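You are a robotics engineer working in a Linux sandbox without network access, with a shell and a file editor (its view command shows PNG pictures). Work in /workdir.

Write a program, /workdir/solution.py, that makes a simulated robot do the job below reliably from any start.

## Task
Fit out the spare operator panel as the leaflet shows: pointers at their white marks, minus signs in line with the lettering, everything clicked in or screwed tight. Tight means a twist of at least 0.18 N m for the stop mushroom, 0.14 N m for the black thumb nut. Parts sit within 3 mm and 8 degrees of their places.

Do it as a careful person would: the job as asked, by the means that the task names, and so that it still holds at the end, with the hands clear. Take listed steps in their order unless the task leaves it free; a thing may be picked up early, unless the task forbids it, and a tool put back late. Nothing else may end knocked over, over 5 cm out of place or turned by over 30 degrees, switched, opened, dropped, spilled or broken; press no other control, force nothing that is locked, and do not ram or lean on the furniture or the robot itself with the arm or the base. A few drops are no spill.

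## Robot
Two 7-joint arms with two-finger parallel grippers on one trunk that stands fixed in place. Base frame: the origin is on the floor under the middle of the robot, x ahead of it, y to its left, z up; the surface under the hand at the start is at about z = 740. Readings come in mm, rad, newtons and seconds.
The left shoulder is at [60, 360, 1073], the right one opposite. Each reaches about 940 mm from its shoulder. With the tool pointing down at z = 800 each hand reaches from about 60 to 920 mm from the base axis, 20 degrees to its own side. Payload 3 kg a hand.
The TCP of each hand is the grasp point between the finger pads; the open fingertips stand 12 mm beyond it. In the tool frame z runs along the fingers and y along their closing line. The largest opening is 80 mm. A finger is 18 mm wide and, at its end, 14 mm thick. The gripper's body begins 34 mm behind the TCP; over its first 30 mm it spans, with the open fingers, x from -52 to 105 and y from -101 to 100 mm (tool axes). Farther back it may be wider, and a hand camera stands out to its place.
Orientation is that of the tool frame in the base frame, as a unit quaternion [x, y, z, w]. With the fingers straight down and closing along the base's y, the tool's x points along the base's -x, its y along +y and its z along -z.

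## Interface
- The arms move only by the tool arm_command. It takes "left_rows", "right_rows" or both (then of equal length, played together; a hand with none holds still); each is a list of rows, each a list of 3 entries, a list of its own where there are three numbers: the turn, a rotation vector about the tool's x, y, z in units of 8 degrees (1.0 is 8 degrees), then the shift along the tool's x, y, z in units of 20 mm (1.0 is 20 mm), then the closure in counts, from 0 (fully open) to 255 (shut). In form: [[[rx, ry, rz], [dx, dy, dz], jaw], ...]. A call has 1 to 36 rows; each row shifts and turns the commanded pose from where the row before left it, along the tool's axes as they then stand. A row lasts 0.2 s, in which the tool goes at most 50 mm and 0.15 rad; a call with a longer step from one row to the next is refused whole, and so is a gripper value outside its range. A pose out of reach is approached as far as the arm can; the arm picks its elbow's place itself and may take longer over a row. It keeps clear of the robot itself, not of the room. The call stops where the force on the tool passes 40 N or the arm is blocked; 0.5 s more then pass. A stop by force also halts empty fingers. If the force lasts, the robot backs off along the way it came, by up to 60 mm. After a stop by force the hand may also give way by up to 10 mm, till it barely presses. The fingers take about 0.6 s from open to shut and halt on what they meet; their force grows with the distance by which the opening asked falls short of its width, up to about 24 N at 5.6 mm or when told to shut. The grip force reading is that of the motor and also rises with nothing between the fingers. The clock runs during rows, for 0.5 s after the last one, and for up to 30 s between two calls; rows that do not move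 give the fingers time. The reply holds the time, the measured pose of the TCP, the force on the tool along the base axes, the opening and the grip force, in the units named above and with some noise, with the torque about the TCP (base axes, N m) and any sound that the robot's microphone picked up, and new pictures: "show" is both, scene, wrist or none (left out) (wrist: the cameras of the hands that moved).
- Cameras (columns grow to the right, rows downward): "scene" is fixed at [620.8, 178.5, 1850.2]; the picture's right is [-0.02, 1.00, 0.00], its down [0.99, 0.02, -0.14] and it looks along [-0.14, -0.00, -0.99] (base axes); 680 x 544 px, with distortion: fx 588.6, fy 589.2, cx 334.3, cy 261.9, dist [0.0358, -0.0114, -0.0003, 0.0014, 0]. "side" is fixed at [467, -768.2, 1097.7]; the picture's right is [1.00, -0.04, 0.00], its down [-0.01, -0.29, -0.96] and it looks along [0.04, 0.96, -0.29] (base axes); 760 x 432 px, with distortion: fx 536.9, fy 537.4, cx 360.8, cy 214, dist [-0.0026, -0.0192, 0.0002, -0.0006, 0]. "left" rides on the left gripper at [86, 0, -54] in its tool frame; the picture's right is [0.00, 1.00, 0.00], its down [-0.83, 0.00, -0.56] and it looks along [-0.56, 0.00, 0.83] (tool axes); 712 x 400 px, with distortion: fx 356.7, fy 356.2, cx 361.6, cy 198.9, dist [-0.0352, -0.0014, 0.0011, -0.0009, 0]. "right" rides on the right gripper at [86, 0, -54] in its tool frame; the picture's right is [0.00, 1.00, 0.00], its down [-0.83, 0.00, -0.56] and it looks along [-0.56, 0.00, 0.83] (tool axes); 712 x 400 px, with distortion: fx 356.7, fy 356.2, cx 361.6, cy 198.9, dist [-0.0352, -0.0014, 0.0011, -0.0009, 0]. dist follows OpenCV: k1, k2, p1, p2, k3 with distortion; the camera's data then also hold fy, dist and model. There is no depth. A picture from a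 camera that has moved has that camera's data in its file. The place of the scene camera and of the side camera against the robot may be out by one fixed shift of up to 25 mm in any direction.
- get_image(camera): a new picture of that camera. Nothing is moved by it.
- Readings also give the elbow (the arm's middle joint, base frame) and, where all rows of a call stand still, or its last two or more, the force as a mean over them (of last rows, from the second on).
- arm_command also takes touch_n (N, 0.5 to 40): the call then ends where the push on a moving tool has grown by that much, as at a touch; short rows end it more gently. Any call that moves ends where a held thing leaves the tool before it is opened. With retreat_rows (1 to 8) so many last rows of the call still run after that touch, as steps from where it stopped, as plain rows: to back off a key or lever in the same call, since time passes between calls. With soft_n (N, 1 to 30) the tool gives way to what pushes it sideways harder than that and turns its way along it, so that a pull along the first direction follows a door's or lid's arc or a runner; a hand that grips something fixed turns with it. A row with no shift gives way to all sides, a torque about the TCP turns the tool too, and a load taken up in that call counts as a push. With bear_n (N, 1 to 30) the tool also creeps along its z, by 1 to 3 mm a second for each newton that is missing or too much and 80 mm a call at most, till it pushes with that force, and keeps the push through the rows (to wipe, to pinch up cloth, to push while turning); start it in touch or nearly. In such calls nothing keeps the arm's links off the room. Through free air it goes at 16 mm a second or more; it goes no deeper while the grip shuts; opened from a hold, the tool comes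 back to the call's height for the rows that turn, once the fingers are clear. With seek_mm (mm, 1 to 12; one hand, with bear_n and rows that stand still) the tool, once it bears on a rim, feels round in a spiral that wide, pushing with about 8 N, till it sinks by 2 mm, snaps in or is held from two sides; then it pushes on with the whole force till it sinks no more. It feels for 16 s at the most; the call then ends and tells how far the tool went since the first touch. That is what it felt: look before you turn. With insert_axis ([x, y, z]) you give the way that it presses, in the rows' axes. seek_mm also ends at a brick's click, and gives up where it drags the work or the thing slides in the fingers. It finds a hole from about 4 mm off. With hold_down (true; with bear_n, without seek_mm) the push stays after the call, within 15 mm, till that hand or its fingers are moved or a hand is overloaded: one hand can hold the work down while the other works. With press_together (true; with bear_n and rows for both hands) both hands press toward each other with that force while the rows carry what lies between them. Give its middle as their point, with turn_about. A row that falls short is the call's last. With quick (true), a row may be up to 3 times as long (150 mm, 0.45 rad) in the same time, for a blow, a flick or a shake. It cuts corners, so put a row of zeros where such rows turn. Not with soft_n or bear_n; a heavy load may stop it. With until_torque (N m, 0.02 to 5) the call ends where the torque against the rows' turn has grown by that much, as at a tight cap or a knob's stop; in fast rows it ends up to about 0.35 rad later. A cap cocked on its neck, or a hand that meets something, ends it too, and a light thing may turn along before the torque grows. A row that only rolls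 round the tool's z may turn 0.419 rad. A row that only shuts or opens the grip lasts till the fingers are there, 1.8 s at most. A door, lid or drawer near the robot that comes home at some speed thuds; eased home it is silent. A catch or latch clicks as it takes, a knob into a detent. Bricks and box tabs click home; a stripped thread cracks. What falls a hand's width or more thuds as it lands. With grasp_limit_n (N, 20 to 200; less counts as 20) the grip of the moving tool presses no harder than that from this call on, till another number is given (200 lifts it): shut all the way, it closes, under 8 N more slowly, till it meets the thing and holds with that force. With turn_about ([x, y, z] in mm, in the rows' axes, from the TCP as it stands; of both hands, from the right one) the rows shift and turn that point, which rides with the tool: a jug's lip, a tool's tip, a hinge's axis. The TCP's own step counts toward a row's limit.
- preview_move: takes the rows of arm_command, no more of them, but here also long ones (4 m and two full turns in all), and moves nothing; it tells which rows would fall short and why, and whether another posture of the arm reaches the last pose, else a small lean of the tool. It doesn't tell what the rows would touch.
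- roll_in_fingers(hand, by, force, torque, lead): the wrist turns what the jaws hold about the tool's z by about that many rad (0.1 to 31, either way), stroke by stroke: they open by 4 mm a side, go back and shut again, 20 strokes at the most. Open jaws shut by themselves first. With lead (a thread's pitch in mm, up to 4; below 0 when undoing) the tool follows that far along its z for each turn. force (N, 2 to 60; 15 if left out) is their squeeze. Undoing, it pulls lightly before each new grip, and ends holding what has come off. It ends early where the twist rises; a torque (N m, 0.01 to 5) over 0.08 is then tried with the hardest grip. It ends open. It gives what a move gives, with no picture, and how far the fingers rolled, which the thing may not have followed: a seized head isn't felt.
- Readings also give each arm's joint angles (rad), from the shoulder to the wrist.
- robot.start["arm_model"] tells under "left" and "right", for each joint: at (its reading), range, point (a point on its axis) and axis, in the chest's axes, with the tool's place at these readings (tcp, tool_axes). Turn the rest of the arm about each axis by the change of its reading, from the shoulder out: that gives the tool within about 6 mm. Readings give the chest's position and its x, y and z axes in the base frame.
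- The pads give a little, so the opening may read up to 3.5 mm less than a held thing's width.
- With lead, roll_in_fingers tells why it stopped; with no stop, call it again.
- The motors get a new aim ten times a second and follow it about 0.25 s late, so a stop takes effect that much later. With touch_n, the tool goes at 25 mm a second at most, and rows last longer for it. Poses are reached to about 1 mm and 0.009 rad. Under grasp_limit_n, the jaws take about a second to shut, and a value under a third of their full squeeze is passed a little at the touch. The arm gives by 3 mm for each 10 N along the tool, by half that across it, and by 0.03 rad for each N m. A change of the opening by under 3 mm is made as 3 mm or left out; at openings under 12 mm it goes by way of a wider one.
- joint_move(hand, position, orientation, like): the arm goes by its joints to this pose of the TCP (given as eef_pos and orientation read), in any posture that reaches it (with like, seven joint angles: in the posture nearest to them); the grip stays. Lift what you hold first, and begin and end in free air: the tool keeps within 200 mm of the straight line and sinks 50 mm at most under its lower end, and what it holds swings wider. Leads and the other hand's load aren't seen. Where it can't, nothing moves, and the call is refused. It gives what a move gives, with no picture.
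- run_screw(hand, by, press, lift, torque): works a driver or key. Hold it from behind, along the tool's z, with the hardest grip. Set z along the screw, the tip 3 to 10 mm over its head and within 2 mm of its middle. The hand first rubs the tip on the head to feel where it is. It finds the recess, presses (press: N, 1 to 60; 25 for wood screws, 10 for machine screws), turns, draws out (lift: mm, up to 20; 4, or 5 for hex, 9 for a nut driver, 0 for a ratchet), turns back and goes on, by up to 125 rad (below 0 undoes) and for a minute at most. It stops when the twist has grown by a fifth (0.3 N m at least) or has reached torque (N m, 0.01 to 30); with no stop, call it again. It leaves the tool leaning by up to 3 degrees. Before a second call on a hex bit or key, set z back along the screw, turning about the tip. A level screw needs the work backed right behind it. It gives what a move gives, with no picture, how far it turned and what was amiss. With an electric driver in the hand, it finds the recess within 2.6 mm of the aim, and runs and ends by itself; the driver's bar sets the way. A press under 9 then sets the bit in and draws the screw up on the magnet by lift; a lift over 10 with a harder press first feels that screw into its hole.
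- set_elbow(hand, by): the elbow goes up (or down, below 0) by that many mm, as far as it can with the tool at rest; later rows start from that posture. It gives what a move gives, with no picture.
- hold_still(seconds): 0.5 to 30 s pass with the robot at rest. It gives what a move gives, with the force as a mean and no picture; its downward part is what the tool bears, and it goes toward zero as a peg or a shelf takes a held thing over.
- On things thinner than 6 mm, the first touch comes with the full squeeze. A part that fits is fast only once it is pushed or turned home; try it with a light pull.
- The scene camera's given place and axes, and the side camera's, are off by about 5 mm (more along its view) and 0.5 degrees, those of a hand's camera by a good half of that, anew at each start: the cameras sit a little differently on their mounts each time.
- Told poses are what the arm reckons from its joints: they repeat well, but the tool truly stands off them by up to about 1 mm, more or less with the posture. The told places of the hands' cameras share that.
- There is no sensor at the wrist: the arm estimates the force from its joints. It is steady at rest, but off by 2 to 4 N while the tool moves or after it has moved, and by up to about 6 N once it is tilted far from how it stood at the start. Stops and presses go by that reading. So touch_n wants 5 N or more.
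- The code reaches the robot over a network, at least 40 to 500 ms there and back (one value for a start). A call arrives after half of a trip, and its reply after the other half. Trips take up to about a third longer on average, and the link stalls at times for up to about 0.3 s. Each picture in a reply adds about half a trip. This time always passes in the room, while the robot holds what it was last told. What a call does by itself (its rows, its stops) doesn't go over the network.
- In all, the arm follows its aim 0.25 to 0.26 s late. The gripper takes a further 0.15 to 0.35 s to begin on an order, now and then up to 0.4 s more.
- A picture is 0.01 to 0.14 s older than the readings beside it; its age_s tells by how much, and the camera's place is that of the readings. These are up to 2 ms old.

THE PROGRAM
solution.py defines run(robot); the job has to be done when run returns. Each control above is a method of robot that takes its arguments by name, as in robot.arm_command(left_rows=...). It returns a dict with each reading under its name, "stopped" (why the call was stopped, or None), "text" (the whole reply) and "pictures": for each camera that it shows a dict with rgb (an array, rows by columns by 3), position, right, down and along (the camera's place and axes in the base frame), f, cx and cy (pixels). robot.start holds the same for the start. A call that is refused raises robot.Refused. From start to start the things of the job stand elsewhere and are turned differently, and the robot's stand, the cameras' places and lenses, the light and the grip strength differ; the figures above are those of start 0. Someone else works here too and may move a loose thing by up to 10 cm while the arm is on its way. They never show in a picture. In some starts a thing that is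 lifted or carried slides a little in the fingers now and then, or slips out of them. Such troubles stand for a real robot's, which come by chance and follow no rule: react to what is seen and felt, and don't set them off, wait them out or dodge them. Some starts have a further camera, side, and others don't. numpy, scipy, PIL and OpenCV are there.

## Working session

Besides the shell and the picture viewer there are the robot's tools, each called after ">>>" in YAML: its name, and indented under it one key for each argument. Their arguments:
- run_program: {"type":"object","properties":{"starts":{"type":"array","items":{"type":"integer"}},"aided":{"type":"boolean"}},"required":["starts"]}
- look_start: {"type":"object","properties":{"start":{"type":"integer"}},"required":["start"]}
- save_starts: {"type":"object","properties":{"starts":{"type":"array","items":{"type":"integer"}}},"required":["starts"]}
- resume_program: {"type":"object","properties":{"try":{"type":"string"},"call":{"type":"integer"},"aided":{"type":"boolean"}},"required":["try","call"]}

Start 0 reads:
time: 0.0
left_eef_pos: [464.6, 303.2, 1035.3]
left_orientation: [0.0, 1.0, 0.0, 0.0]
left_contact_force: [0.0, 0.0, 0.0]
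left_torque: [0.0, 0.0, 0.0]
left_width: 79.9
left_finger_force: 0.1
left_joint angles: [0.065, -0.38, 0.073, 2.566, 0.033, 0.955, 0.113]
left_elbow: [18.9, 357.2, 1397.0]
right_eef_pos: [407.5, -50.5, 1105.6]
right_orientation: [0.0, 1.0, 0.001, 0.0]
right_contact_force: [0.0, 0.0, 0.0]
right_torque: [0.0, 0.0, 0.0]
right_width: 79.9
right_finger_force: 0.1
right_joint angles: [0.569, -0.276, 0.147, 2.278, 0.045, 1.136, 0.691]
right_elbow: [46.9, -354.3, 1399.2]
chest position: [-0.1, -0.1, 1073.0]
chest axes: [[1.0, 0.0, 0.0], [0.0, 1.0, 0.0], [0.0, 0.0, 1.0]]
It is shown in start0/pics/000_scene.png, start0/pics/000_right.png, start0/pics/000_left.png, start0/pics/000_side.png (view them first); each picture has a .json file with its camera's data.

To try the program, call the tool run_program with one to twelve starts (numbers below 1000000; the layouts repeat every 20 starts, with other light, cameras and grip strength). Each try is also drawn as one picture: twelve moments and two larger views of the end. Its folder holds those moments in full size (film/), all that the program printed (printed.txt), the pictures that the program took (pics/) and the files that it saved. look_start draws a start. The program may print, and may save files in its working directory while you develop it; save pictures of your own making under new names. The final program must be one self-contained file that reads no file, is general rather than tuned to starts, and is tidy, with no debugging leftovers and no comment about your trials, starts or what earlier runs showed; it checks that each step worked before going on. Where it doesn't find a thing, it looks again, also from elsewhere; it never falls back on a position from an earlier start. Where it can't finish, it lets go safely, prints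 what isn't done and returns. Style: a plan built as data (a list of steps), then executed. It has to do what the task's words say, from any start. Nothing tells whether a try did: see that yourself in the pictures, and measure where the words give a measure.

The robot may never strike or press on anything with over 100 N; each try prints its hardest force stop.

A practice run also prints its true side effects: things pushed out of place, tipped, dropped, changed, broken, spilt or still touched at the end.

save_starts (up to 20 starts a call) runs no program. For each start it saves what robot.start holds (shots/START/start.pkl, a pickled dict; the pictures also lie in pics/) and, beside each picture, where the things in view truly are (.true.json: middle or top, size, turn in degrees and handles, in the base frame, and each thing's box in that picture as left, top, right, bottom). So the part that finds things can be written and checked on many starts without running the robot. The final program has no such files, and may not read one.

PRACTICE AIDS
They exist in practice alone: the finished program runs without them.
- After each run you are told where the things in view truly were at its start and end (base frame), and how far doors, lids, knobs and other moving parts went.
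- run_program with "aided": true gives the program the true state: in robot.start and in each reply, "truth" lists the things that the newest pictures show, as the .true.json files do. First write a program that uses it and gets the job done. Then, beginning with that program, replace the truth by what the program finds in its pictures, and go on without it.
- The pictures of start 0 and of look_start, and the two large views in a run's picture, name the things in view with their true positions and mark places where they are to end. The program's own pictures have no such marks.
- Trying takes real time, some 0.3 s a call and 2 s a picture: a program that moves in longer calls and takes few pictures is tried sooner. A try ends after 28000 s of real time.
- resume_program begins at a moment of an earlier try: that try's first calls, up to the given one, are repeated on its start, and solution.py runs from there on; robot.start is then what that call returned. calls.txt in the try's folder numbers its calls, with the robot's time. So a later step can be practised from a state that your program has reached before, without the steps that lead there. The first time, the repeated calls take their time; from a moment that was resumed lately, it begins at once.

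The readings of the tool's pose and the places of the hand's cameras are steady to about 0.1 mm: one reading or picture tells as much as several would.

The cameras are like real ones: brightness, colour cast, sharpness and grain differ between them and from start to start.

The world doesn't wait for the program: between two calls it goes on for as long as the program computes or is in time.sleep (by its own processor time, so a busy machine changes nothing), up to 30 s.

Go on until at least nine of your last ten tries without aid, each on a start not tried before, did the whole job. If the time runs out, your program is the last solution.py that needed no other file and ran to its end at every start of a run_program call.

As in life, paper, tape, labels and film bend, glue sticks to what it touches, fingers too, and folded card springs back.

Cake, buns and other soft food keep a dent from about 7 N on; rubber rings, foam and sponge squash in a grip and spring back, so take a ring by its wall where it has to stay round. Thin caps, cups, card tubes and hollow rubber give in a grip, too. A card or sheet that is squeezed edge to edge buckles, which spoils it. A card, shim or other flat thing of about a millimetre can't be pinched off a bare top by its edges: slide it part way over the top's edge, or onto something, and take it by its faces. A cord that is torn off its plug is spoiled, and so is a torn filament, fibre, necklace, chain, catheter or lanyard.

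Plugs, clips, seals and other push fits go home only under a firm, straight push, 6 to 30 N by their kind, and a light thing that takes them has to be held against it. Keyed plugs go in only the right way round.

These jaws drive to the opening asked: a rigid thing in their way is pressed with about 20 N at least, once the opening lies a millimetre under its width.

```bash
cd /workdir; ls -laR . | head -50; cat start0/pics/*.json | head -150
```

```text
.:
total 16
drwxr-xr-x  4 agent agent 4096 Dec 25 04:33 .
drwxr-xr-x 22 root  root  4096 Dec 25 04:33 ..
drwxr-xr-x  2 agent agent 4096 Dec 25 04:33 pics
drwxr-xr-x  3 agent agent 4096 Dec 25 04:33 start0

./pics:
total 8
drwxr-xr-x 2 agent agent 4096 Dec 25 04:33 .
drwxr-xr-x 4 agent agent 4096 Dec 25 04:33 ..

./start0:
total 12
drwxr-xr-x 3 agent agent 4096 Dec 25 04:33 .
drwxr-xr-x 4 agent agent 4096 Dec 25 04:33 ..
drwxr-xr-x 2 agent agent 4096 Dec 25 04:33 pics

./start0/pics:
total 1744
drwxr-xr-x 2 agent agent   4096 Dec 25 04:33 .
drwxr-xr-x 3 agent agent   4096 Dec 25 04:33 ..
-rw-r--r-- 1 agent agent    274 Jan  1  1970 000_left.json
-rw-r--r-- 1 agent agent 391826 Jan  1  1970 000_left.png
-rw-r--r-- 1 agent agent    275 Jan  1  1970 000_right.json
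-rw-r--r-- 1 agent agent 424568 Jan  1  1970 000_right.png
-rw-r--r-- 1 agent agent    275 Jan  1  1970 000_scene.json
-rw-r--r-- 1 agent agent 527245 Jan  1  1970 000_scene.png
-rw-r--r-- 1 agent agent    275 Jan  1  1970 000_side.json
-rw-r--r-- 1 agent agent 411774 Jan  1  1970 000_side.png
{"position": [377.9, 304.2, 1089.8], "right": [-0.0005, 1.0, -0.0011], "down": [0.8268, 0.001, 0.5626], "along": [0.5626, -0.0007, -0.8268], "f": 356.7, "cx": 361.6, "cy": 198.9, "fy": 356.2, "dist": [-0.0352, -0.0014, 0.0011, -0.0009, 0], "model": "radial", "age_s": 0.032}{"position": [322.1, -51.3, 1159.2], "right": [-0.0003, 1.0, -0.0003], "down": [0.8267, 0.0003, 0.5627], "along": [0.5627, -0.0001, -0.8267], "f": 356.7, "cx": 361.6, "cy": 198.9, "fy": 356.2, "dist": [-0.0352, -0.0014, 0.0011, -0.0009, 0], "model": "radial", "age_s": 0.024}{"position": [620.8, 178.5, 1850.2], "right": [-0.0189, 0.9998, 0.0], "down": [0.9902, 0.0187, -0.1387], "along": [-0.1387, -0.0026, -0.9903], "f": 588.6, "cx": 334.3, "cy": 261.9, "fy": 589.2, "dist": [0.0358, -0.0114, -0.0003, 0.0014, 0], "model": "radial", "age_s": 0.017}{"position": [467.0, -768.2, 1097.7], "right": [0.999, -0.0448, 0.0], "down": [-0.013, -0.2891, -0.9572], "along": [0.0429, 0.9562, -0.2894], "f": 536.9, "cx": 360.8, "cy": 214.0, "fy": 537.4, "dist": [-0.0026, -0.0192, 0.0002, -0.0006, 0], "model": "radial", "age_s": 0.018}
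```

View /workdir/start0/pics/000_scene.png

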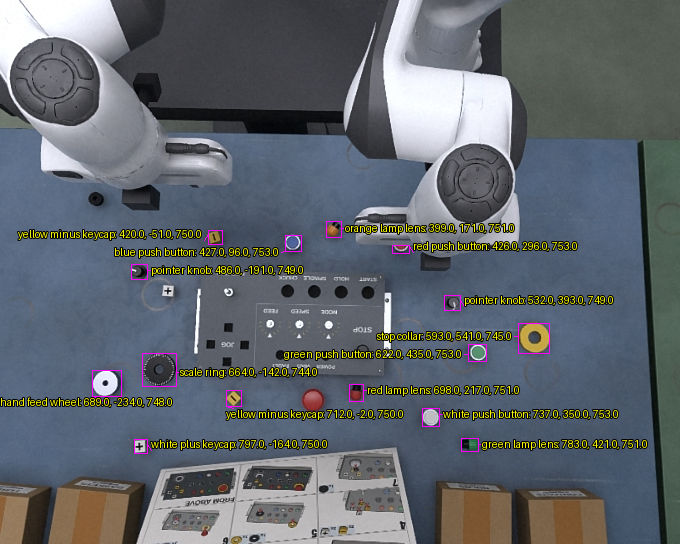

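View /workdir/start0/pics/000_right.png

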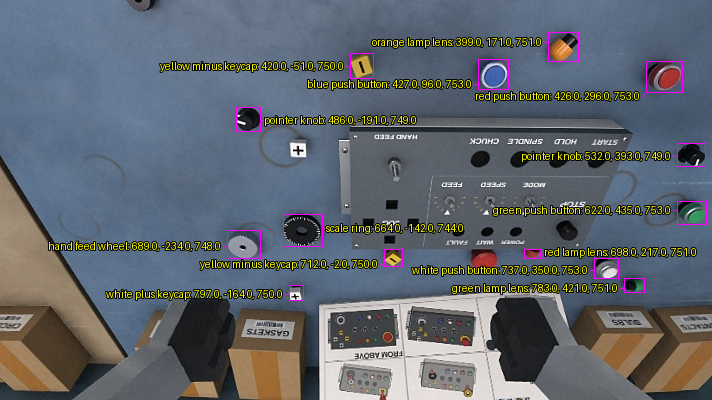

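View /workdir/start0/pics/000_left.png

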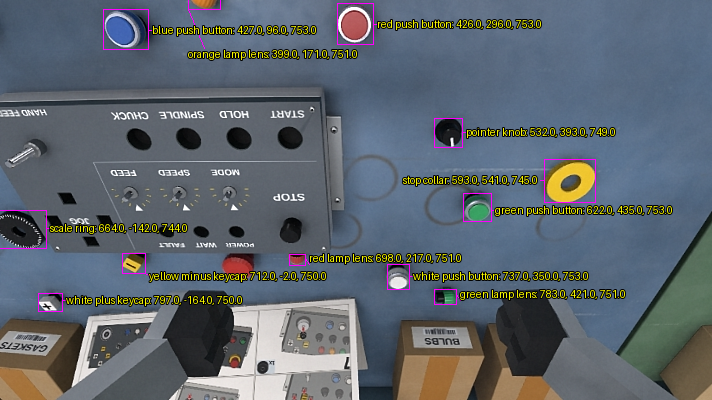

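View /workdir/start0/pics/000_side.png

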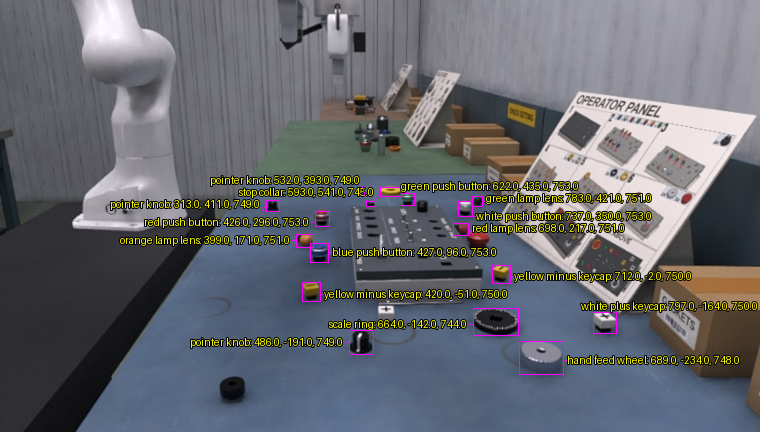

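>>> save_starts:
  starts: [0,1,2,3,4,5,6,7,8,9,10,11,12,13,14,15,16,17,18,19]

```text
shots/0: start.pkl, pics/000_scene.true.json, pics/000_right.true.json, pics/000_left.true.json, pics/000_side.true.json
shots/1: start.pkl, pics/000_scene.true.json, pics/000_right.true.json, pics/000_left.true.json, pics/000_side.true.json
shots/2: start.pkl, pics/000_scene.true.json, pics/000_right.true.json, pics/000_left.true.json, pics/000_side.true.json
shots/3: start.pkl, pics/000_scene.true.json, pics/000_right.true.json, pics/000_left.true.json, pics/000_side.true.json
shots/4: start.pkl, pics/000_scene.true.json, pics/000_right.true.json, pics/000_left.true.json, pics/000_side.true.json
shots/5: start.pkl, pics/000_scene.true.json, pics/000_right.true.json, pics/000_left.true.json, pics/000_side.true.json
shots/6: start.pkl, pics/000_scene.true.json, pics/000_right.true.json, pics/000_left.true.json, pics/000_side.true.json
shots/7: start.pkl, pics/000_scene.true.json, pics/000_right.true.json, pics/000_left.true.json, pics/000_side.true.json
shots/8: start.pkl, pics/000_scene.true.json, pics/000_right.true.json, pics/000_left.true.json, pics/000_side.true.json
shots/9: start.pkl, pics/000_scene.true.json, pics/000_right.true.json, pics/000_left.true.json, pics/000_side.true.json
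shots/10: start.pkl, pics/000_scene.true.json, pics/000_right.true.json, pics/000_left.true.json, pics/000_side.true.json
shots/11: start.pkl, pics/000_scene.true.json, pics/000_right.true.json, pics/000_left.true.json, pics/000_side.true.json
shots/12: start.pkl, pics/000_scene.true.json, pics/000_right.true.json, pics/000_left.true.json, pics/000_side.true.json
shots/13: start.pkl, pics/000_scene.true.json, pics/000_right.true.json, pics/000_left.true.json, pics/000_side.true.json
shots/14: start.pkl, pics/000_scene.true.json, pics/000_right.true.json, pics/000_left.true.json, pics/000_side.true.json
shots/15: start.pkl, pics/000_scene.true.json, pics/000_right.true.json, pics/000_left.true.json, pics/000_side.true.json
shots/16: start.pkl, pics/000_scene.true.json, pics/000_right.true.json, pics/000_left.true.json, pics/000_side.true.json
shots/17: start.pkl, pics/000_scene.true.json, pics/000_right.true.json, pics/000_left.true.json, pics/000_side.true.json
shots/18: start.pkl, pics/000_scene.true.json, pics/000_right.true.json, pics/000_left.true.json, pics/000_side.true.json
shots/19: start.pkl, pics/000_scene.true.json, pics/000_right.true.json, pics/000_left.true.json, pics/000_side.true.json
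```

```bash
cd /workdir; ls shots/0 shots/0/pics; nproc; free -g; python3 -c "
import cv2,numpy,scipy,sys;print(cv2.__version__,numpy.__version__,scipy.__version__,sys.version)"; pip list 2>/dev/null | head -50
```

```text
shots/0:
pics
start.pkl

shots/0/pics:
000_left.json
000_left.png
000_left.true.json
000_right.json
000_right.png
000_right.true.json
000_scene.json
000_scene.png
000_scene.true.json
000_side.json
000_side.png
000_side.true.json
2
               total        used        free      shared  buff/cache   available
Mem:               3           0           3           0           0           3
Swap:              0           0           0
4.12.0 2.3.5 1.16.1 3.13.15 (main, Aug  5 2026, 12:25:43) [GCC 15.3.0]
```

```bash
cd /workdir; python3 -c "
import json,pickle
d=json.load(open('shots/0/pics/000_scene.true.json'))
print(type(d))
for x in (d if isinstance(d,list) else d.items()): print(x)
s=pickle.load(open('shots/0/start.pkl','rb'))
for k,v in s.items():
    if k=='pictures':
        for c,p in v.items(): print(c,{kk:(vv if kk!='rgb' else vv.shape) for kk,vv in p.items()})
    else: print(k,str(v)[:2500])
"
```

```text
<class 'dict'>
('time_s', 0.0)
('things', [{'name': 'stop collar', 'centre': [593.0, 541.0, 745.0], 'size': [54.0, 54.0, 10.0], 'yaw': 73.0, 'tilt': 0, 'foot_top_z': [740.0, 750.0], 'box': [518, 323, 549, 353]}, {'name': 'scale ring', 'centre': [664.0, -142.0, 744.0], 'size': [58.0, 58.0, 9.0], 'yaw': 110.0, 'tilt': 0, 'foot_top_z': [740.0, 749.0], 'box': [142, 353, 176, 386]}, {'name': 'hand feed wheel', 'centre': [689.0, -234.0, 748.0], 'size': [46.0, 46.0, 16.0], 'yaw': -121.0, 'tilt': 0, 'foot_top_z': [740.0, 756.0], 'box': [92, 370, 121, 396]}, {'name': 'green lamp lens', 'centre': [783.0, 421.0, 751.0], 'size': [22.0, 22.0, 28.0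], 'yaw': 11.0, 'tilt': 94, 'foot_top_z': [735.0, 766.0], 'box': [461, 438, 478, 451]}, {'name': 'orange lamp lens', 'centre': [399.0, 171.0, 751.0], 'size': [22.0, 22.0, 28.0], 'yaw': -114.0, 'tilt': 94, 'foot_top_z': [735.0, 766.0], 'box': [326, 221, 341, 237]}, {'name': 'red lamp lens', 'centre': [698.0, 217.0, 751.0], 'size': [22.0, 22.0, 28.0], 'yaw': -86.0, 'tilt': 94, 'foot_top_z': [735.0, 766.0], 'box': [349, 384, 363, 401]}, {'name': 'green push button', 'centre': [622.0, 435.0, 753.0], 'size': [30.0, 30.0, 27.0], 'yaw': -144.0, 'tilt': 0, 'foot_top_z': [740.0, 767.0], 'box': [468, 344, 486, 361]}, {'name': 'red push button', 'centre': [426.0, 296.0, 753.0], 'size': [30.0, 30.0, 27.0], 'yaw': -118.0, 'tilt': 0, 'foot_top_z': [740.0, 767.0], 'box': [392, 245, 409, 253]}, {'name': 'white push button', 'centre': [737.0, 350.0, 753.0], 'size': [30.0, 30.0, 27.0], 'yaw': 147.0, 'tilt': 0, 'foot_top_z': [740.0, 767.0], 'box': [422, 408, 439, 426]}, {'name': 'blue push button', 'centre': [427.0, 96.0, 753.0], 'size': [30.0, 30.0, 27.0], 'yaw': 86.0, 'tilt': 0, 'foot_top_z': [740.0, 767.0], 'box': [285, 235, 301, 251]}, {'name': 'pointer knob', 'centre': [313.0, 411.0, 749.0], 'size': [28.0, 28.0, 19.0], 'yaw': 0.0, 'tilt': 0, 'foot_top_z': [740.0, 759.0]}, {'name': 'pointer knob', 'centre': [532.0, 393.0, 749.0], 'size': [28.0, 28.0, 19.0], 'yaw': -77.0, 'tilt': 0, 'foot_top_z': [740.0, 759.0], 'box': [444, 295, 460, 310]}, {'name': 'pointer knob', 'centre': [486.0, -191.0, 749.0], 'size': [28.0, 28.0, 19.0], 'yaw': 162.0, 'tilt': 0, 'foot_top_z': [740.0, 759.0], 'box': [131, 264, 147, 279]}, {'name': 'white plus keycap', 'centre': [797.0, -164.0, 750.0], 'size': [20.0, 20.0, 20.0], 'yaw': -85.0, 'tilt': 0, 'foot_top_z': [740.0, 760.0], 'box': [134, 439, 147, 453]}, {'name':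 'yellow minus keycap', 'centre': [420.0, -51.0, 750.0], 'size': [20.0, 20.0, 20.0], 'yaw': -161.0, 'tilt': 0, 'foot_top_z': [740.0, 760.0], 'box': [208, 230, 222, 244]}, {'name': 'yellow minus keycap', 'centre': [712.0, -2.0, 750.0], 'size': [20.0, 20.0, 20.0], 'yaw': 47.0, 'tilt': 0, 'foot_top_z': [740.0, 760.0], 'box': [226, 390, 241, 406]}])
stopped None
text time: 0.0
left_eef_pos: [464.6, 303.2, 1035.3]
left_orientation: [0.0, 1.0, 0.0, 0.0]
left_contact_force: [0.0, 0.0, 0.0]
left_torque: [0.0, 0.0, 0.0]
left_width: 79.9
left_finger_force: 0.1
left_joint angles: [0.065, -0.38, 0.073, 2.566, 0.033, 0.955, 0.113]
left_elbow: [18.9, 357.2, 1397.0]
right_eef_pos: [407.5, -50.5, 1105.6]
right_orientation: [0.0, 1.0, 0.001, 0.0]
right_contact_force: [0.0, 0.0, 0.0]
right_torque: [0.0, 0.0, 0.0]
right_width: 79.9
right_finger_force: 0.1
right_joint angles: [0.569, -0.276, 0.147, 2.278, 0.045, 1.136, 0.691]
right_elbow: [46.9, -354.3, 1399.2]
chest position: [-0.1, -0.1, 1073.0]
chest axes: [[1.0, 0.0, 0.0], [0.0, 1.0, 0.0], [0.0, 0.0, 1.0]]
time 0.0
left_eef_pos [464.6, 303.2, 1035.3]
left_orientation [0.0, 1.0, 0.0, 0.0]
left_contact_force [0.0, 0.0, 0.0]
left_torque [0.0, 0.0, 0.0]
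left_width 79.9
left_finger_force 0.1
left_joint angles [0.065, -0.38, 0.073, 2.566, 0.033, 0.955, 0.113]
left_elbow [18.9, 357.2, 1397.0]
right_eef_pos [407.5, -50.5, 1105.6]
right_orientation [0.0, 1.0, 0.001, 0.0]
right_contact_force [0.0, 0.0, 0.0]
right_torque [0.0, 0.0, 0.0]
right_width 79.9
right_finger_force 0.1
right_joint angles [0.569, -0.276, 0.147, 2.278, 0.045, 1.136, 0.691]
right_elbow [46.9, -354.3, 1399.2]
chest position [-0.1, -0.1, 1073.0]
chest axes [[1.0, 0.0, 0.0], [0.0, 1.0, 0.0], [0.0, 0.0, 1.0]]
scene {'position': array([ 620.8,  178.5, 1850.2]), 'right': array([-0.0189,  0.9998,  0.    ]), 'down': array([ 0.9902,  0.0187, -0.1387]), 'along': array([-0.1387, -0.0026, -0.9903]), 'f': 588.6, 'cx': 334.3, 'cy': 261.9, 'fy': 589.2, 'dist': array([ 0.0358, -0.0114, -0.0003,  0.0014,  0.    ]), 'model': 'radial', 'age_s': 0.017, 'rgb': (544, 680, 3)}
right {'position': array([ 322.1,  -51.3, 1159.2]), 'right': array([-3.e-04,  1.e+00, -3.e-04]), 'down': array([8.267e-01, 3.000e-04, 5.627e-01]), 'along': array([ 5.627e-01, -1.000e-04, -8.267e-01]), 'f': 356.7, 'cx': 361.6, 'cy': 198.9, 'fy': 356.2, 'dist': array([-0.0352, -0.0014,  0.0011, -0.0009,  0.    ]), 'model': 'radial', 'age_s': 0.024, 'rgb': (400, 712, 3)}
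left {'position': array([ 377.9,  304.2, 1089.8]), 'right': array([-5.0e-04,  1.0e+00, -1.1e-03]), 'down': array([0.8268, 0.001 , 0.5626]), 'along': array([ 5.626e-01, -7.000e-04, -8.268e-01]), 'f': 356.7, 'cx': 361.6, 'cy': 198.9, 'fy': 356.2, 'dist': array([-0.0352, -0.0014,  0.0011, -0.0009,  0.    ]), 'model': 'radial', 'age_s': 0.032, 'rgb': (400, 712, 3)}
side {'position': array([ 467. , -768.2, 1097.7]), 'right': array([ 0.999 , -0.0448,  0.    ]), 'down': array([-0.013 , -0.2891, -0.9572]), 'along': array([ 0.0429,  0.9562, -0.2894]), 'f': 536.9, 'cx': 360.8, 'cy': 214.0, 'fy': 537.4, 'dist': array([-0.0026, -0.0192,  0.0002, -0.0006,  0.    ]), 'model': 'radial', 'age_s': 0.018, 'rgb': (432, 760, 3)}
arm_model {'left': {'at': [0.06493, -0.37978, 0.07261, 2.56598, 0.03281, 0.95539, 0.1131], 'range': [[-2.86234, 2.86234], [-1.72788, 1.72788], [-2.86234, 2.86234], [0.10472, 3.03687], [-2.86234, 2.86234], [-0.57596, 3.12414], [-3.64774, 2.07694]], 'point': [[60.0, 360.0, 0.0], [60.0, 360.0, 0.0], [-56.9, 367.6, 293.5], [19.0, 356.7, 324.0], [377.4, 313.2, 169.4], [377.4, 313.2, 169.4], [464.8, 303.2, 62.4]], 'axis': [[0.0, 0.0, -1.0], [0.0649, 0.9979, 0.0], [0.37, -0.0241, -0.9287], [0.1319, 0.9909, 0.0269], [-0.811, 0.0923, 0.5778], [0.1131, 0.9936, 0.0001], [0.0006, -0.0002, 1.0]], 'slides': [False, False, False, False, False, False, False], 'tcp': [464.7, 303.2, -37.6], 'tool_axes': [[-1.0, 0.0002, 0.0006], [0.0002, 1.0, 0.0002], [-0.0006, 0.0002, -1.0]]}, 'right': {'at': [0.56968, -0.27559, 0.14608, 2.278, 0.04485, 1.13656, 0.6915], 'range': [[-2.86234, 2.86234], [-1.72788, 1.72788], [-2.86234, 2.86234], [0.10472, 3.03687], [-2.86234, 2.86234], [-0.57596, 3.12414], [-3.64774, 2.07694]], 'point': [[60.0, -360.0, 0.0], [60.0, -360.0, 0.0], [-12.4, -406.4, 304.1],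 [47.2, -353.9, 326.3], [339.9, -106.7, 239.6], [339.9, -106.7, 239.6], [407.6, -50.5, 132.6]], 'axis': [[0.0, 0.0, 1.0], [-0.5394, 0.8421, 0.0], [-0.2292, -0.1468, 0.9622], [-0.6516, 0.7575, -0.0396], [0.6986, 0.5789, -0.4205], [-0.6377, 0.7703, 0.0011], [-0.0005, 0.001, -1.0]], 'slides': [False, False, False, False, False, False, False], 'tcp': [407.6, -50.4, 32.6], 'tool_axes': [[-1.0, 0.0001, 0.0005], [0.0001, 1.0, 0.001], [-0.0005, 0.001, -1.0]]}}
```

```bash
cd /workdir; python3 -c "
import json,pickle
for c in ['right','left','side']:
    d=json.load(open('shots/0/pics/000_%s.true.json'%c))
    print(c,[k for k in d],[(t['name'],t['centre']) for t in d['things']])
import collections
names=collections.Counter()
for s in range(20):
    d=json.load(open('shots/%d/pics/000_scene.true.json'%s))
    st=pickle.load(open('shots/%d/start.pkl'%s,'rb'))
    print(s,len(d['things']),list(st['pictures']),st['left_eef_pos'],st['right_eef_pos'],st['chest position'], min(t['foot_top_z'][0] for t in d['things'] if t['tilt']==0))
    for t in d['things']: names[(t['name'],tuple(t['size']),t['tilt'])]+=1
for k,v in sorted(names.items()): print(k,v)
"
python3 -c "
from PIL import Image
ims=[Image.open('/workdir/shots/%d/pics/000_scene.png'%s) for s in range(1,7)]
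W=Image.new('RGB',(680*3,544*2))
for i,m in enumerate(ims): W.paste(m,(680*(i%3),544*(i//3)))
W.save('/tmp/m.png')"
```

```text
right ['time_s', 'things'] [('stop collar', [593.0, 541.0, 745.0]), ('scale ring', [664.0, -142.0, 744.0]), ('hand feed wheel', [689.0, -234.0, 748.0]), ('green lamp lens', [783.0, 421.0, 751.0]), ('orange lamp lens', [399.0, 171.0, 751.0]), ('red lamp lens', [698.0, 217.0, 751.0]), ('green push button', [622.0, 435.0, 753.0]), ('red push button', [426.0, 296.0, 753.0]), ('white push button', [737.0, 350.0, 753.0]), ('blue push button', [427.0, 96.0, 753.0]), ('pointer knob', [313.0, 411.0, 749.0]), ('pointer knob', [532.0, 393.0, 749.0]), ('pointer knob', [486.0, -191.0, 749.0]), ('white plus keycap', [797.0, -164.0, 750.0]), ('yellow minus keycap', [420.0, -51.0, 750.0]), ('yellow minus keycap', [712.0, -2.0, 750.0])]
left ['time_s', 'things'] [('stop collar', [593.0, 541.0, 745.0]), ('scale ring', [664.0, -142.0, 744.0]), ('hand feed wheel', [689.0, -234.0, 748.0]), ('green lamp lens', [783.0, 421.0, 751.0]), ('orange lamp lens', [399.0, 171.0, 751.0]), ('red lamp lens', [698.0, 217.0, 751.0]), ('green push button', [622.0, 435.0, 753.0]), ('red push button', [426.0, 296.0, 753.0]), ('white push button', [737.0, 350.0, 753.0]), ('blue push button', [427.0, 96.0, 753.0]), ('pointer knob', [313.0, 411.0, 749.0]), ('pointer knob', [532.0, 393.0, 749.0]), ('pointer knob', [486.0, -191.0, 749.0]), ('white plus keycap', [797.0, -164.0, 750.0]), ('yellow minus keycap', [420.0, -51.0, 750.0]), ('yellow minus keycap', [712.0, -2.0, 750.0])]
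side ['time_s', 'things'] [('stop collar', [593.0, 541.0, 745.0]), ('scale ring', [664.0, -142.0, 744.0]), ('hand feed wheel', [689.0, -234.0, 748.0]), ('green lamp lens', [783.0, 421.0, 751.0]), ('orange lamp lens', [399.0, 171.0, 751.0]), ('red lamp lens', [698.0, 217.0, 751.0]), ('green push button', [622.0, 435.0, 753.0]), ('red push button', [426.0, 296.0, 753.0]), ('white push button', [737.0, 350.0, 753.0]), ('blue push button', [427.0, 96.0, 753.0]), ('pointer knob', [313.0, 411.0, 749.0]), ('pointer knob', [532.0, 393.0, 749.0]), ('pointer knob', [486.0, -191.0, 749.0]), ('white plus keycap', [797.0, -164.0, 750.0]), ('yellow minus keycap', [420.0, -51.0, 750.0]), ('yellow minus keycap', [712.0, -2.0, 750.0])]
0 16 ['scene', 'right', 'left', 'side'] [464.6, 303.2, 1035.3] [407.5, -50.5, 1105.6] [-0.1, -0.1, 1073.0] 740.0
1 16 ['scene', 'right', 'left', 'side'] [587.4, 281.1, 1079.8] [592.3, -175.8, 1015.1] [0.1, -0.0, 1073.1] 740.0
2 16 ['scene', 'right', 'left', 'side'] [473.3, 322.6, 1051.1] [526.3, -139.5, 1014.4] [-0.0, 0.0, 1073.1] 740.0
3 16 ['scene', 'right', 'left', 'side'] [601.6, 313.8, 1047.8] [571.5, -166.6, 1079.6] [-0.1, -0.0, 1073.0] 740.0
4 16 ['scene', 'right', 'left', 'side'] [652.6, 246.8, 1068.8] [624.1, -281.7, 1118.2] [0.2, -0.1, 1073.1] 740.0
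5 16 ['scene', 'right', 'left', 'side'] [536.7, 179.1, 1109.0] [493.0, -258.0, 1101.6] [0.1, -0.1, 1073.1] 740.0
6 16 ['scene', 'right', 'left', 'side'] [491.6, 280.3, 1017.5] [667.5, -165.3, 1061.5] [-0.2, 0.0, 1073.1] 740.0
7 16 ['scene', 'right', 'left', 'side'] [497.4, 266.6, 1037.2] [487.9, -184.0, 1046.6] [0.1, -0.1, 1073.0] 740.0
8 16 ['scene', 'right', 'left', 'side'] [563.6, 273.1, 1086.2] [572.7, -231.0, 1117.9] [0.0, 0.1, 1073.1] 740.0
9 16 ['scene', 'right', 'left', 'side'] [620.2, 280.6, 1031.7] [595.4, -330.3, 1096.8] [-0.1, -0.3, 1073.2] 740.0
10 16 ['scene', 'right', 'left', 'side'] [503.2, 159.6, 1069.8] [655.6, -229.2, 1016.2] [-0.1, 0.1, 1073.0] 740.0
11 16 ['scene', 'right', 'left', 'side'] [482.0, 246.1, 1020.8] [634.7, -221.0, 1092.7] [0.0, -0.0, 1072.9] 740.0
12 16 ['scene', 'right', 'left', 'side'] [510.4, 186.4, 1027.9] [618.7, -239.3, 1098.2] [-0.0, -0.1, 1073.1] 740.0
13 16 ['scene', 'right', 'left', 'side'] [548.7, 216.2, 1104.9] [474.3, -289.9, 1092.9] [-0.2, 0.2, 1073.0] 740.0
14 16 ['scene', 'right', 'left', 'side'] [442.7, 371.5, 1062.0] [677.9, -124.0, 1022.8] [0.0, 0.0, 1073.1] 740.0
15 16 ['scene', 'right', 'left', 'side'] [526.7, 181.0, 1062.5] [496.9, -245.4, 1016.6] [-0.1, 0.2, 1073.0] 740.0
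16 16 ['scene', 'right', 'left', 'side'] [623.8, 298.8, 1109.5] [548.1, -264.6, 1095.6] [-0.0, -0.1, 1073.0] 740.0
17 16 ['scene', 'right', 'left', 'side'] [617.1, 173.3, 1097.0] [575.1, -295.9, 1046.8] [-0.0, -0.1, 1072.8] 740.0
18 16 ['scene', 'right', 'left', 'side'] [416.7, 397.4, 1111.6] [635.2, -13.8, 1063.3] [-0.0, -0.0, 1073.0] 740.0
19 16 ['scene', 'right', 'left', 'side'] [622.2, 271.1, 1061.3] [507.2, -202.7, 1105.6] [0.0, -0.1, 1073.0] 740.0
('blue push button', (30.0, 30.0, 27.0), 0) 20
('green lamp lens', (22.0, 22.0, 28.0), 94) 20
('green push button', (30.0, 30.0, 27.0), 0) 20
('hand feed wheel', (46.0, 46.0, 16.0), 0) 20
('orange lamp lens', (22.0, 22.0, 28.0), 94) 20
('pointer knob', (28.0, 28.0, 19.0), 0) 60
('red lamp lens', (22.0, 22.0, 28.0), 94) 20
('red push button', (30.0, 30.0, 27.0), 0) 20
('scale ring', (58.0, 58.0, 9.0), 0) 20
('stop collar', (54.0, 54.0, 10.0), 0) 20
('white plus keycap', (20.0, 20.0, 20.0), 0) 20
('white push button', (30.0, 30.0, 27.0), 0) 20
('yellow minus keycap', (20.0, 20.0, 20.0), 0) 40
```

View /tmp/m.png

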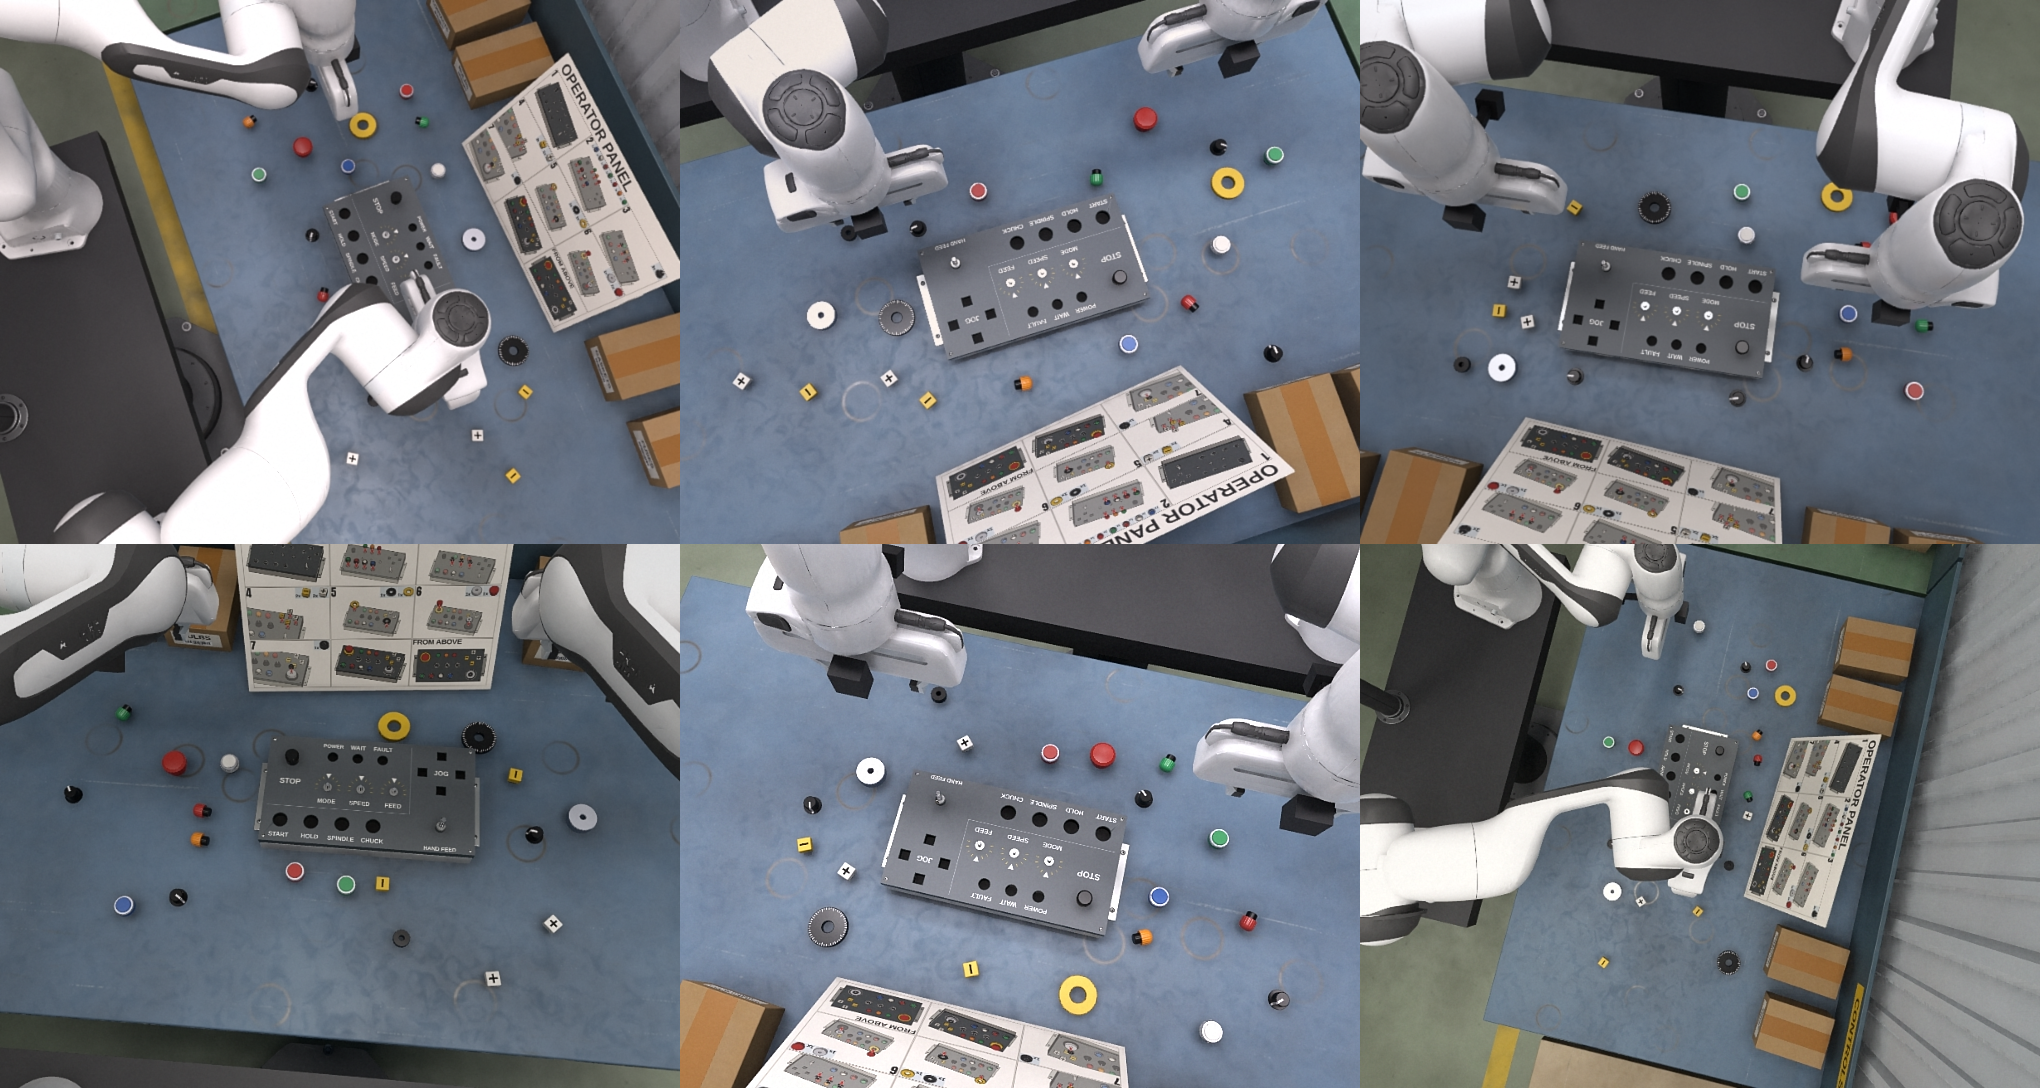

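```bash
mkdir -p /workdir/dev; cd /workdir; cat > dev/base.py <<'EOF'
import numpy as np, cv2, pickle
from scipy.spatial.transform import Rotation as Rot

DOWN = np.diag([-1.0, 1.0, -1.0])
def rz(a): return Rot.from_euler('z', a, degrees=True).as_matrix()
def ry(a): return Rot.from_euler('y', a, degrees=True).as_matrix()
def rx(a): return Rot.from_euler('x', a, degrees=True).as_matrix()

class Arm:
    def __init__(s, robot, side):
        s.robot, s.side = robot, side
        s.jaw = 0
        s.take(robot.start)
    def take(s, r):
        s.r = r
        s.p = np.array(r[s.side + '_eef_pos'], float)
        s.R = Rot.from_quat(r[s.side + '_orientation']).as_matrix()
        s.F = np.array(r[s.side + '_contact_force'], float)
        s.T = np.array(r[s.side + '_torque'], float)
        s.w = r[s.side + '_width']
        s.q = np.array(r[s.side + '_joint angles'])
        return r
    def rows(s, p0, R0, p1, R1, step=45, turn=0.14, jaw=None, n=None):
        rv = Rot.from_matrix(R0.T @ R1).as_rotvec()
        n = n or max(1, int(np.ceil(max(np.linalg.norm(p1 - p0) / step, np.linalg.norm(rv) / turn))))
        out = []
        for i in range(n):
            Ri = R0 @ Rot.from_rotvec(rv * i / n).as_matrix()
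            out.append([(np.degrees(rv / n) / 8).tolist(), (Ri.T @ (p1 - p0) / n / 20).tolist(), int(s.jaw if jaw is None else jaw)])
        return out
    def cmd(s, rows, **k):
        r = s.robot.arm_command(**{s.side + '_rows': rows}, **k)
        s.jaw = rows[-1][2]
        return s.take(r)
    def go(s, p, R=None, step=45, turn=0.14, jaw=None, still=0, **k):
        p = np.array(p, float); R = s.R if R is None else R
        rows = s.rows(s.p, s.R, p, R, step, turn, jaw)
        rows += [[[0,0,0],[0,0,0],rows[-1][2]]]*still
        while len(rows) > 36:
            s.cmd(rows[:36]); rows = rows[36:]
        r = s.cmd(rows, **k)
        return r
    def err(s, p, R):
        return np.round(s.p - p, 2), np.round(np.degrees(Rot.from_matrix(s.R @ R.T).as_rotvec()), 2)
    def pic(s):
        return s.robot.get_image(camera=s.side)['pictures'][s.side]
CAM = np.array([86., 0, -54])
def look_pose(target, dist, yaw=0, pitch=0):
    """tool pose whose camera looks at target from dist; pitch 0 = tool straight down"""
    R = rz(yaw) @ ry(-pitch) @ DOWN
    al = R @ np.array([-0.5626, 0, 0.8267])
    return np.array(target, float) - al * dist - R @ CAM, R
EOF
cat > solution.py <<'EOF'
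import sys; sys.path.insert(0,'/workdir/dev')
from base import *
def run(robot):
    L, R = Arm(robot,'left'), Arm(robot,'right')
    R.go([350,-350,1050], DOWN)
    for tgt,d,pitch in [([900,150,860],330,15),([900,60,850],220,15),([900,240,850],220,15)]:
        p,Q = look_pose(tgt,d,0,pitch)
        r=L.go(p,Q,show='wrist')
        print(p, L.err(p,Q), r['stopped'], r['time'])
    print(r['text'])
    print({k:v for k,v in r.items() if k not in('text','pictures')})
    for tgt,d,pitch in [([580,110,790],260,-34),([580,200,790],170,-34),([580,20,790],170,-34)]:
        p,Q = look_pose(tgt,d,0,pitch)
        r=L.go(p,Q,show='wrist')
        print(p, L.err(p,Q), r['stopped'], r['time'])
EOF
```

```text
(no output)
```

>>> run_program:
  starts: [0]

```text
start 0: the program ran to its end; ended at 14 s after 7 calls; force stops 0; side effects: none; picture: runs/002_start0/film.png
truly, at the start (base frame, mm): stop collar middle [593.0, 541.0, 745.0], turned 73.0 degrees; scale ring middle [664.0, -142.0, 744.0], turned 110.0 degrees; hand feed wheel middle [689.0, -234.0, 748.0], turned -121.0 degrees; green lamp lens middle [783.0, 421.0, 751.0], turned 11.0 degrees; orange lamp lens middle [399.0, 171.0, 751.0], turned -114.0 degrees; red lamp lens middle [698.0, 217.0, 751.0], turned -86.0 degrees; green push button middle [622.0, 435.0, 753.0], turned -144.0 degrees; red push button middle [426.0, 296.0, 753.0], turned -118.0 degrees; white push button middle [737.0, 350.0, 753.0], turned 147.0 degrees; blue push button middle [427.0, 96.0, 753.0], turned 86.0 degrees; pointer knob middle [313.0, 411.0, 749.0], turned 0.0 degrees; pointer knob middle [532.0, 393.0, 749.0], turned -77.0 degrees; pointer knob middle [486.0, -191.0, 749.0], turned 162.0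 degrees; white plus keycap middle [797.0, -164.0, 750.0], turned -85.0 degrees; yellow minus keycap middle [420.0, -51.0, 750.0], turned -161.0 degrees; yellow minus keycap middle [712.0, -2.0, 750.0], turned 47.0 degrees
truly, at the end (base frame, mm): stop collar middle [593.0, 541.0, 745.0], turned 73.0 degrees; scale ring middle [664.0, -142.0, 744.0], turned 110.0 degrees; hand feed wheel middle [689.0, -234.0, 748.0], turned -121.0 degrees; green lamp lens middle [783.0, 421.0, 751.0], turned 11.0 degrees; orange lamp lens middle [399.0, 171.0, 751.0], turned -114.0 degrees; red lamp lens middle [698.0, 217.0, 751.0], turned -86.0 degrees; green push button middle [622.0, 435.0, 753.0], turned -144.0 degrees; red push button middle [426.0, 296.0, 753.0], turned -118.0 degrees; white push button middle [737.0, 350.0, 753.0], turned 147.0 degrees; blue push button middle [427.0, 96.0, 753.0], turned 86.0 degrees; pointer knob middle [313.0, 411.0, 749.0], turned 0.0 degrees; pointer knob middle [532.0, 393.0, 749.0], turned -77.0 degrees; pointer knob middle [486.0, -191.0, 749.0], turned 162.0 degrees; white plus keycap middle [797.0, -164.0, 750.0], turned -85.0 degrees; yellow minus keycap middle [420.0, -51.0, 750.0], turned -161.0 degrees; yellow minus keycap middle [712.0, -2.0, 750.0], turned 47.0 degrees
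[ 747.10530993  150.         1045.56180758] (array([-0.01,  0.9 ,  0.34]), array([-0.01,  0.3 ,  0.11])) None 4.6
[830.41882312  60.         963.74068614] (array([ 0.68, -0.4 ,  0.16]), array([ 0.11, -0.06,  0.01])) None 6.4
[830.41882312 240.         963.74068614] (array([-0.22, -1.  , -0.14]), array([ 0.  , -0.29,  0.  ])) None 8.3
time: 8.3
left_eef_pos: [830.2, 239.0, 963.6]
left_orientation: [0.0, 0.991, 0.0, 0.133]
left_contact_force: [0.1, 0.1, 1.6]
left_torque: [-0.08, 0.11, 0.04]
left_width: 79.9
left_finger_force: 0.1
left_joint angles: [0.061, 0.705, 0.133, 1.391, -0.176, 0.791, 0.258]
left_elbow: [325.9, 332.9, 1259.9]
right_eef_pos: [349.7, -349.7, 1050.1]
right_orientation: [0.0, 1.0, 0.001, 0.0]
right_contact_force: [0.9, -1.7, -1.0]
right_torque: [0.11, 0.16, -0.02]
right_width: 79.9
right_finger_force: 0.1
right_joint angles: [0.283, -0.864, -0.239, 2.847, -0.195, 1.152, 0.208]
right_elbow: [-115.1, -431.1, 1339.1]
left joints allow a turn about the tool's z of: [4.189, -2.269]
chest position: [-0.1, -0.3, 1073.0]
chest axes: [[1.0, 0.0, 0.0], [0.0, 1.0, 0.0002], [0.0, -0.0002, 1.0]]
{'stopped': None, 'time': 8.3, 'left_eef_pos': [830.2, 239.0, 963.6], 'left_orientation': [0.0, 0.991, 0.0, 0.133], 'left_contact_force': [0.1, 0.1, 1.6], 'left_torque': [-0.08, 0.11, 0.04], 'left_width': 79.9, 'left_finger_force': 0.1, 'left_joint angles': [0.061, 0.705, 0.133, 1.391, -0.176, 0.791, 0.258], 'left_elbow': [325.9, 332.9, 1259.9], 'right_eef_pos': [349.7, -349.7, 1050.1], 'right_orientation': [0.0, 1.0, 0.001, 0.0], 'right_contact_force': [0.9, -1.7, -1.0], 'right_torque': [0.11, 0.16, -0.02], 'right_width': 79.9, 'right_finger_force': 0.1, 'right_joint angles': [0.283, -0.864, -0.239, 2.847, -0.195, 1.152, 0.208], 'right_elbow': [-115.1, -431.1, 1339.1], "left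 joints allow a turn about the tool's z of": [4.189, -2.269], 'chest position': [-0.1, -0.3, 1073.0], 'chest axes': [[1.0, 0.0, 0.0], [0.0, 1.0, 0.0002], [0.0, -0.0002, 1.0]]}
[620.02655555 110.         957.13287645] (array([0.27, 2.1 , 0.77]), array([-0.03, -0.17, -0.11])) None 10.7
[620.3984144  200.         867.13582047] (array([-1.1 , -0.7 , -0.04]), array([-0.14,  0.19, -0.08])) None 12.2
[620.3984144   20.         867.13582047] (array([ 1.  ,  1.1 , -0.94]), array([0.36, 0.08, 0.01])) None 14.0
```

```bash
cd /workdir; ls -R runs/002_start0 | head -50; cat runs/002_start0/calls.txt; cat > dev/mont.py <<'EOF'
import sys
from PIL import Image
# usage: mont.py out cols scale files...
out,cols,sc=sys.argv[1],int(sys.argv[2]),float(sys.argv[3])
ims=[Image.open(f).convert('RGB') for f in sys.argv[4:]]
ims=[m.rotate(180) if '_left' in f or '_right' in f else m for m,f in zip(ims,sys.argv[4:])]
w=int(max(m.width for m in ims)*sc);h=int(max(m.height for m in ims)*sc)
W=Image.new('RGB',(w*cols,h*((len(ims)+cols-1)//cols)))
for i,m in enumerate(ims): W.paste(m.resize((int(m.width*sc),int(m.height*sc)),Image.LANCZOS),(w*(i%cols),h*(i//cols)))
W.save(out)
EOF
python3 dev/mont.py /tmp/m.png 1 2 $(ls runs/002_start0/pics/*left.png | sed -n 2,3p); ls runs/002_start0/pics/*left.png
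```

```text
runs/002_start0:
calls.txt
film
film.png
pics
printed.txt
solution.py

runs/002_start0/film:
00_0s.png
01_0s.png
02_6s.png
03_6s.png
04_6s.png
05_6s.png
06_12s.png
07_12s.png
08_12s.png
09_12s.png
10_14s.png
11_14s.png

runs/002_start0/pics:
000_left.json
000_left.png
000_right.json
000_right.png
000_scene.json
000_scene.png
000_side.json
000_side.png
002_left.json
002_left.png
003_left.json
003_left.png
005_left.json
005_left.png
006_left.json
006_left.png
007_left.json
007_left.png
009_left.json
009_left.png
1 2.3 s arm_command
2 4.6 s arm_command
3 6.4 s arm_command
4 8.3 s arm_command
5 10.7 s arm_command
6 12.2 s arm_command
7 14.0 s arm_command
runs/002_start0/pics/000_left.png
runs/002_start0/pics/002_left.png
runs/002_start0/pics/003_left.png
runs/002_start0/pics/005_left.png
runs/002_start0/pics/006_left.png
runs/002_start0/pics/007_left.png
runs/002_start0/pics/009_left.png
```

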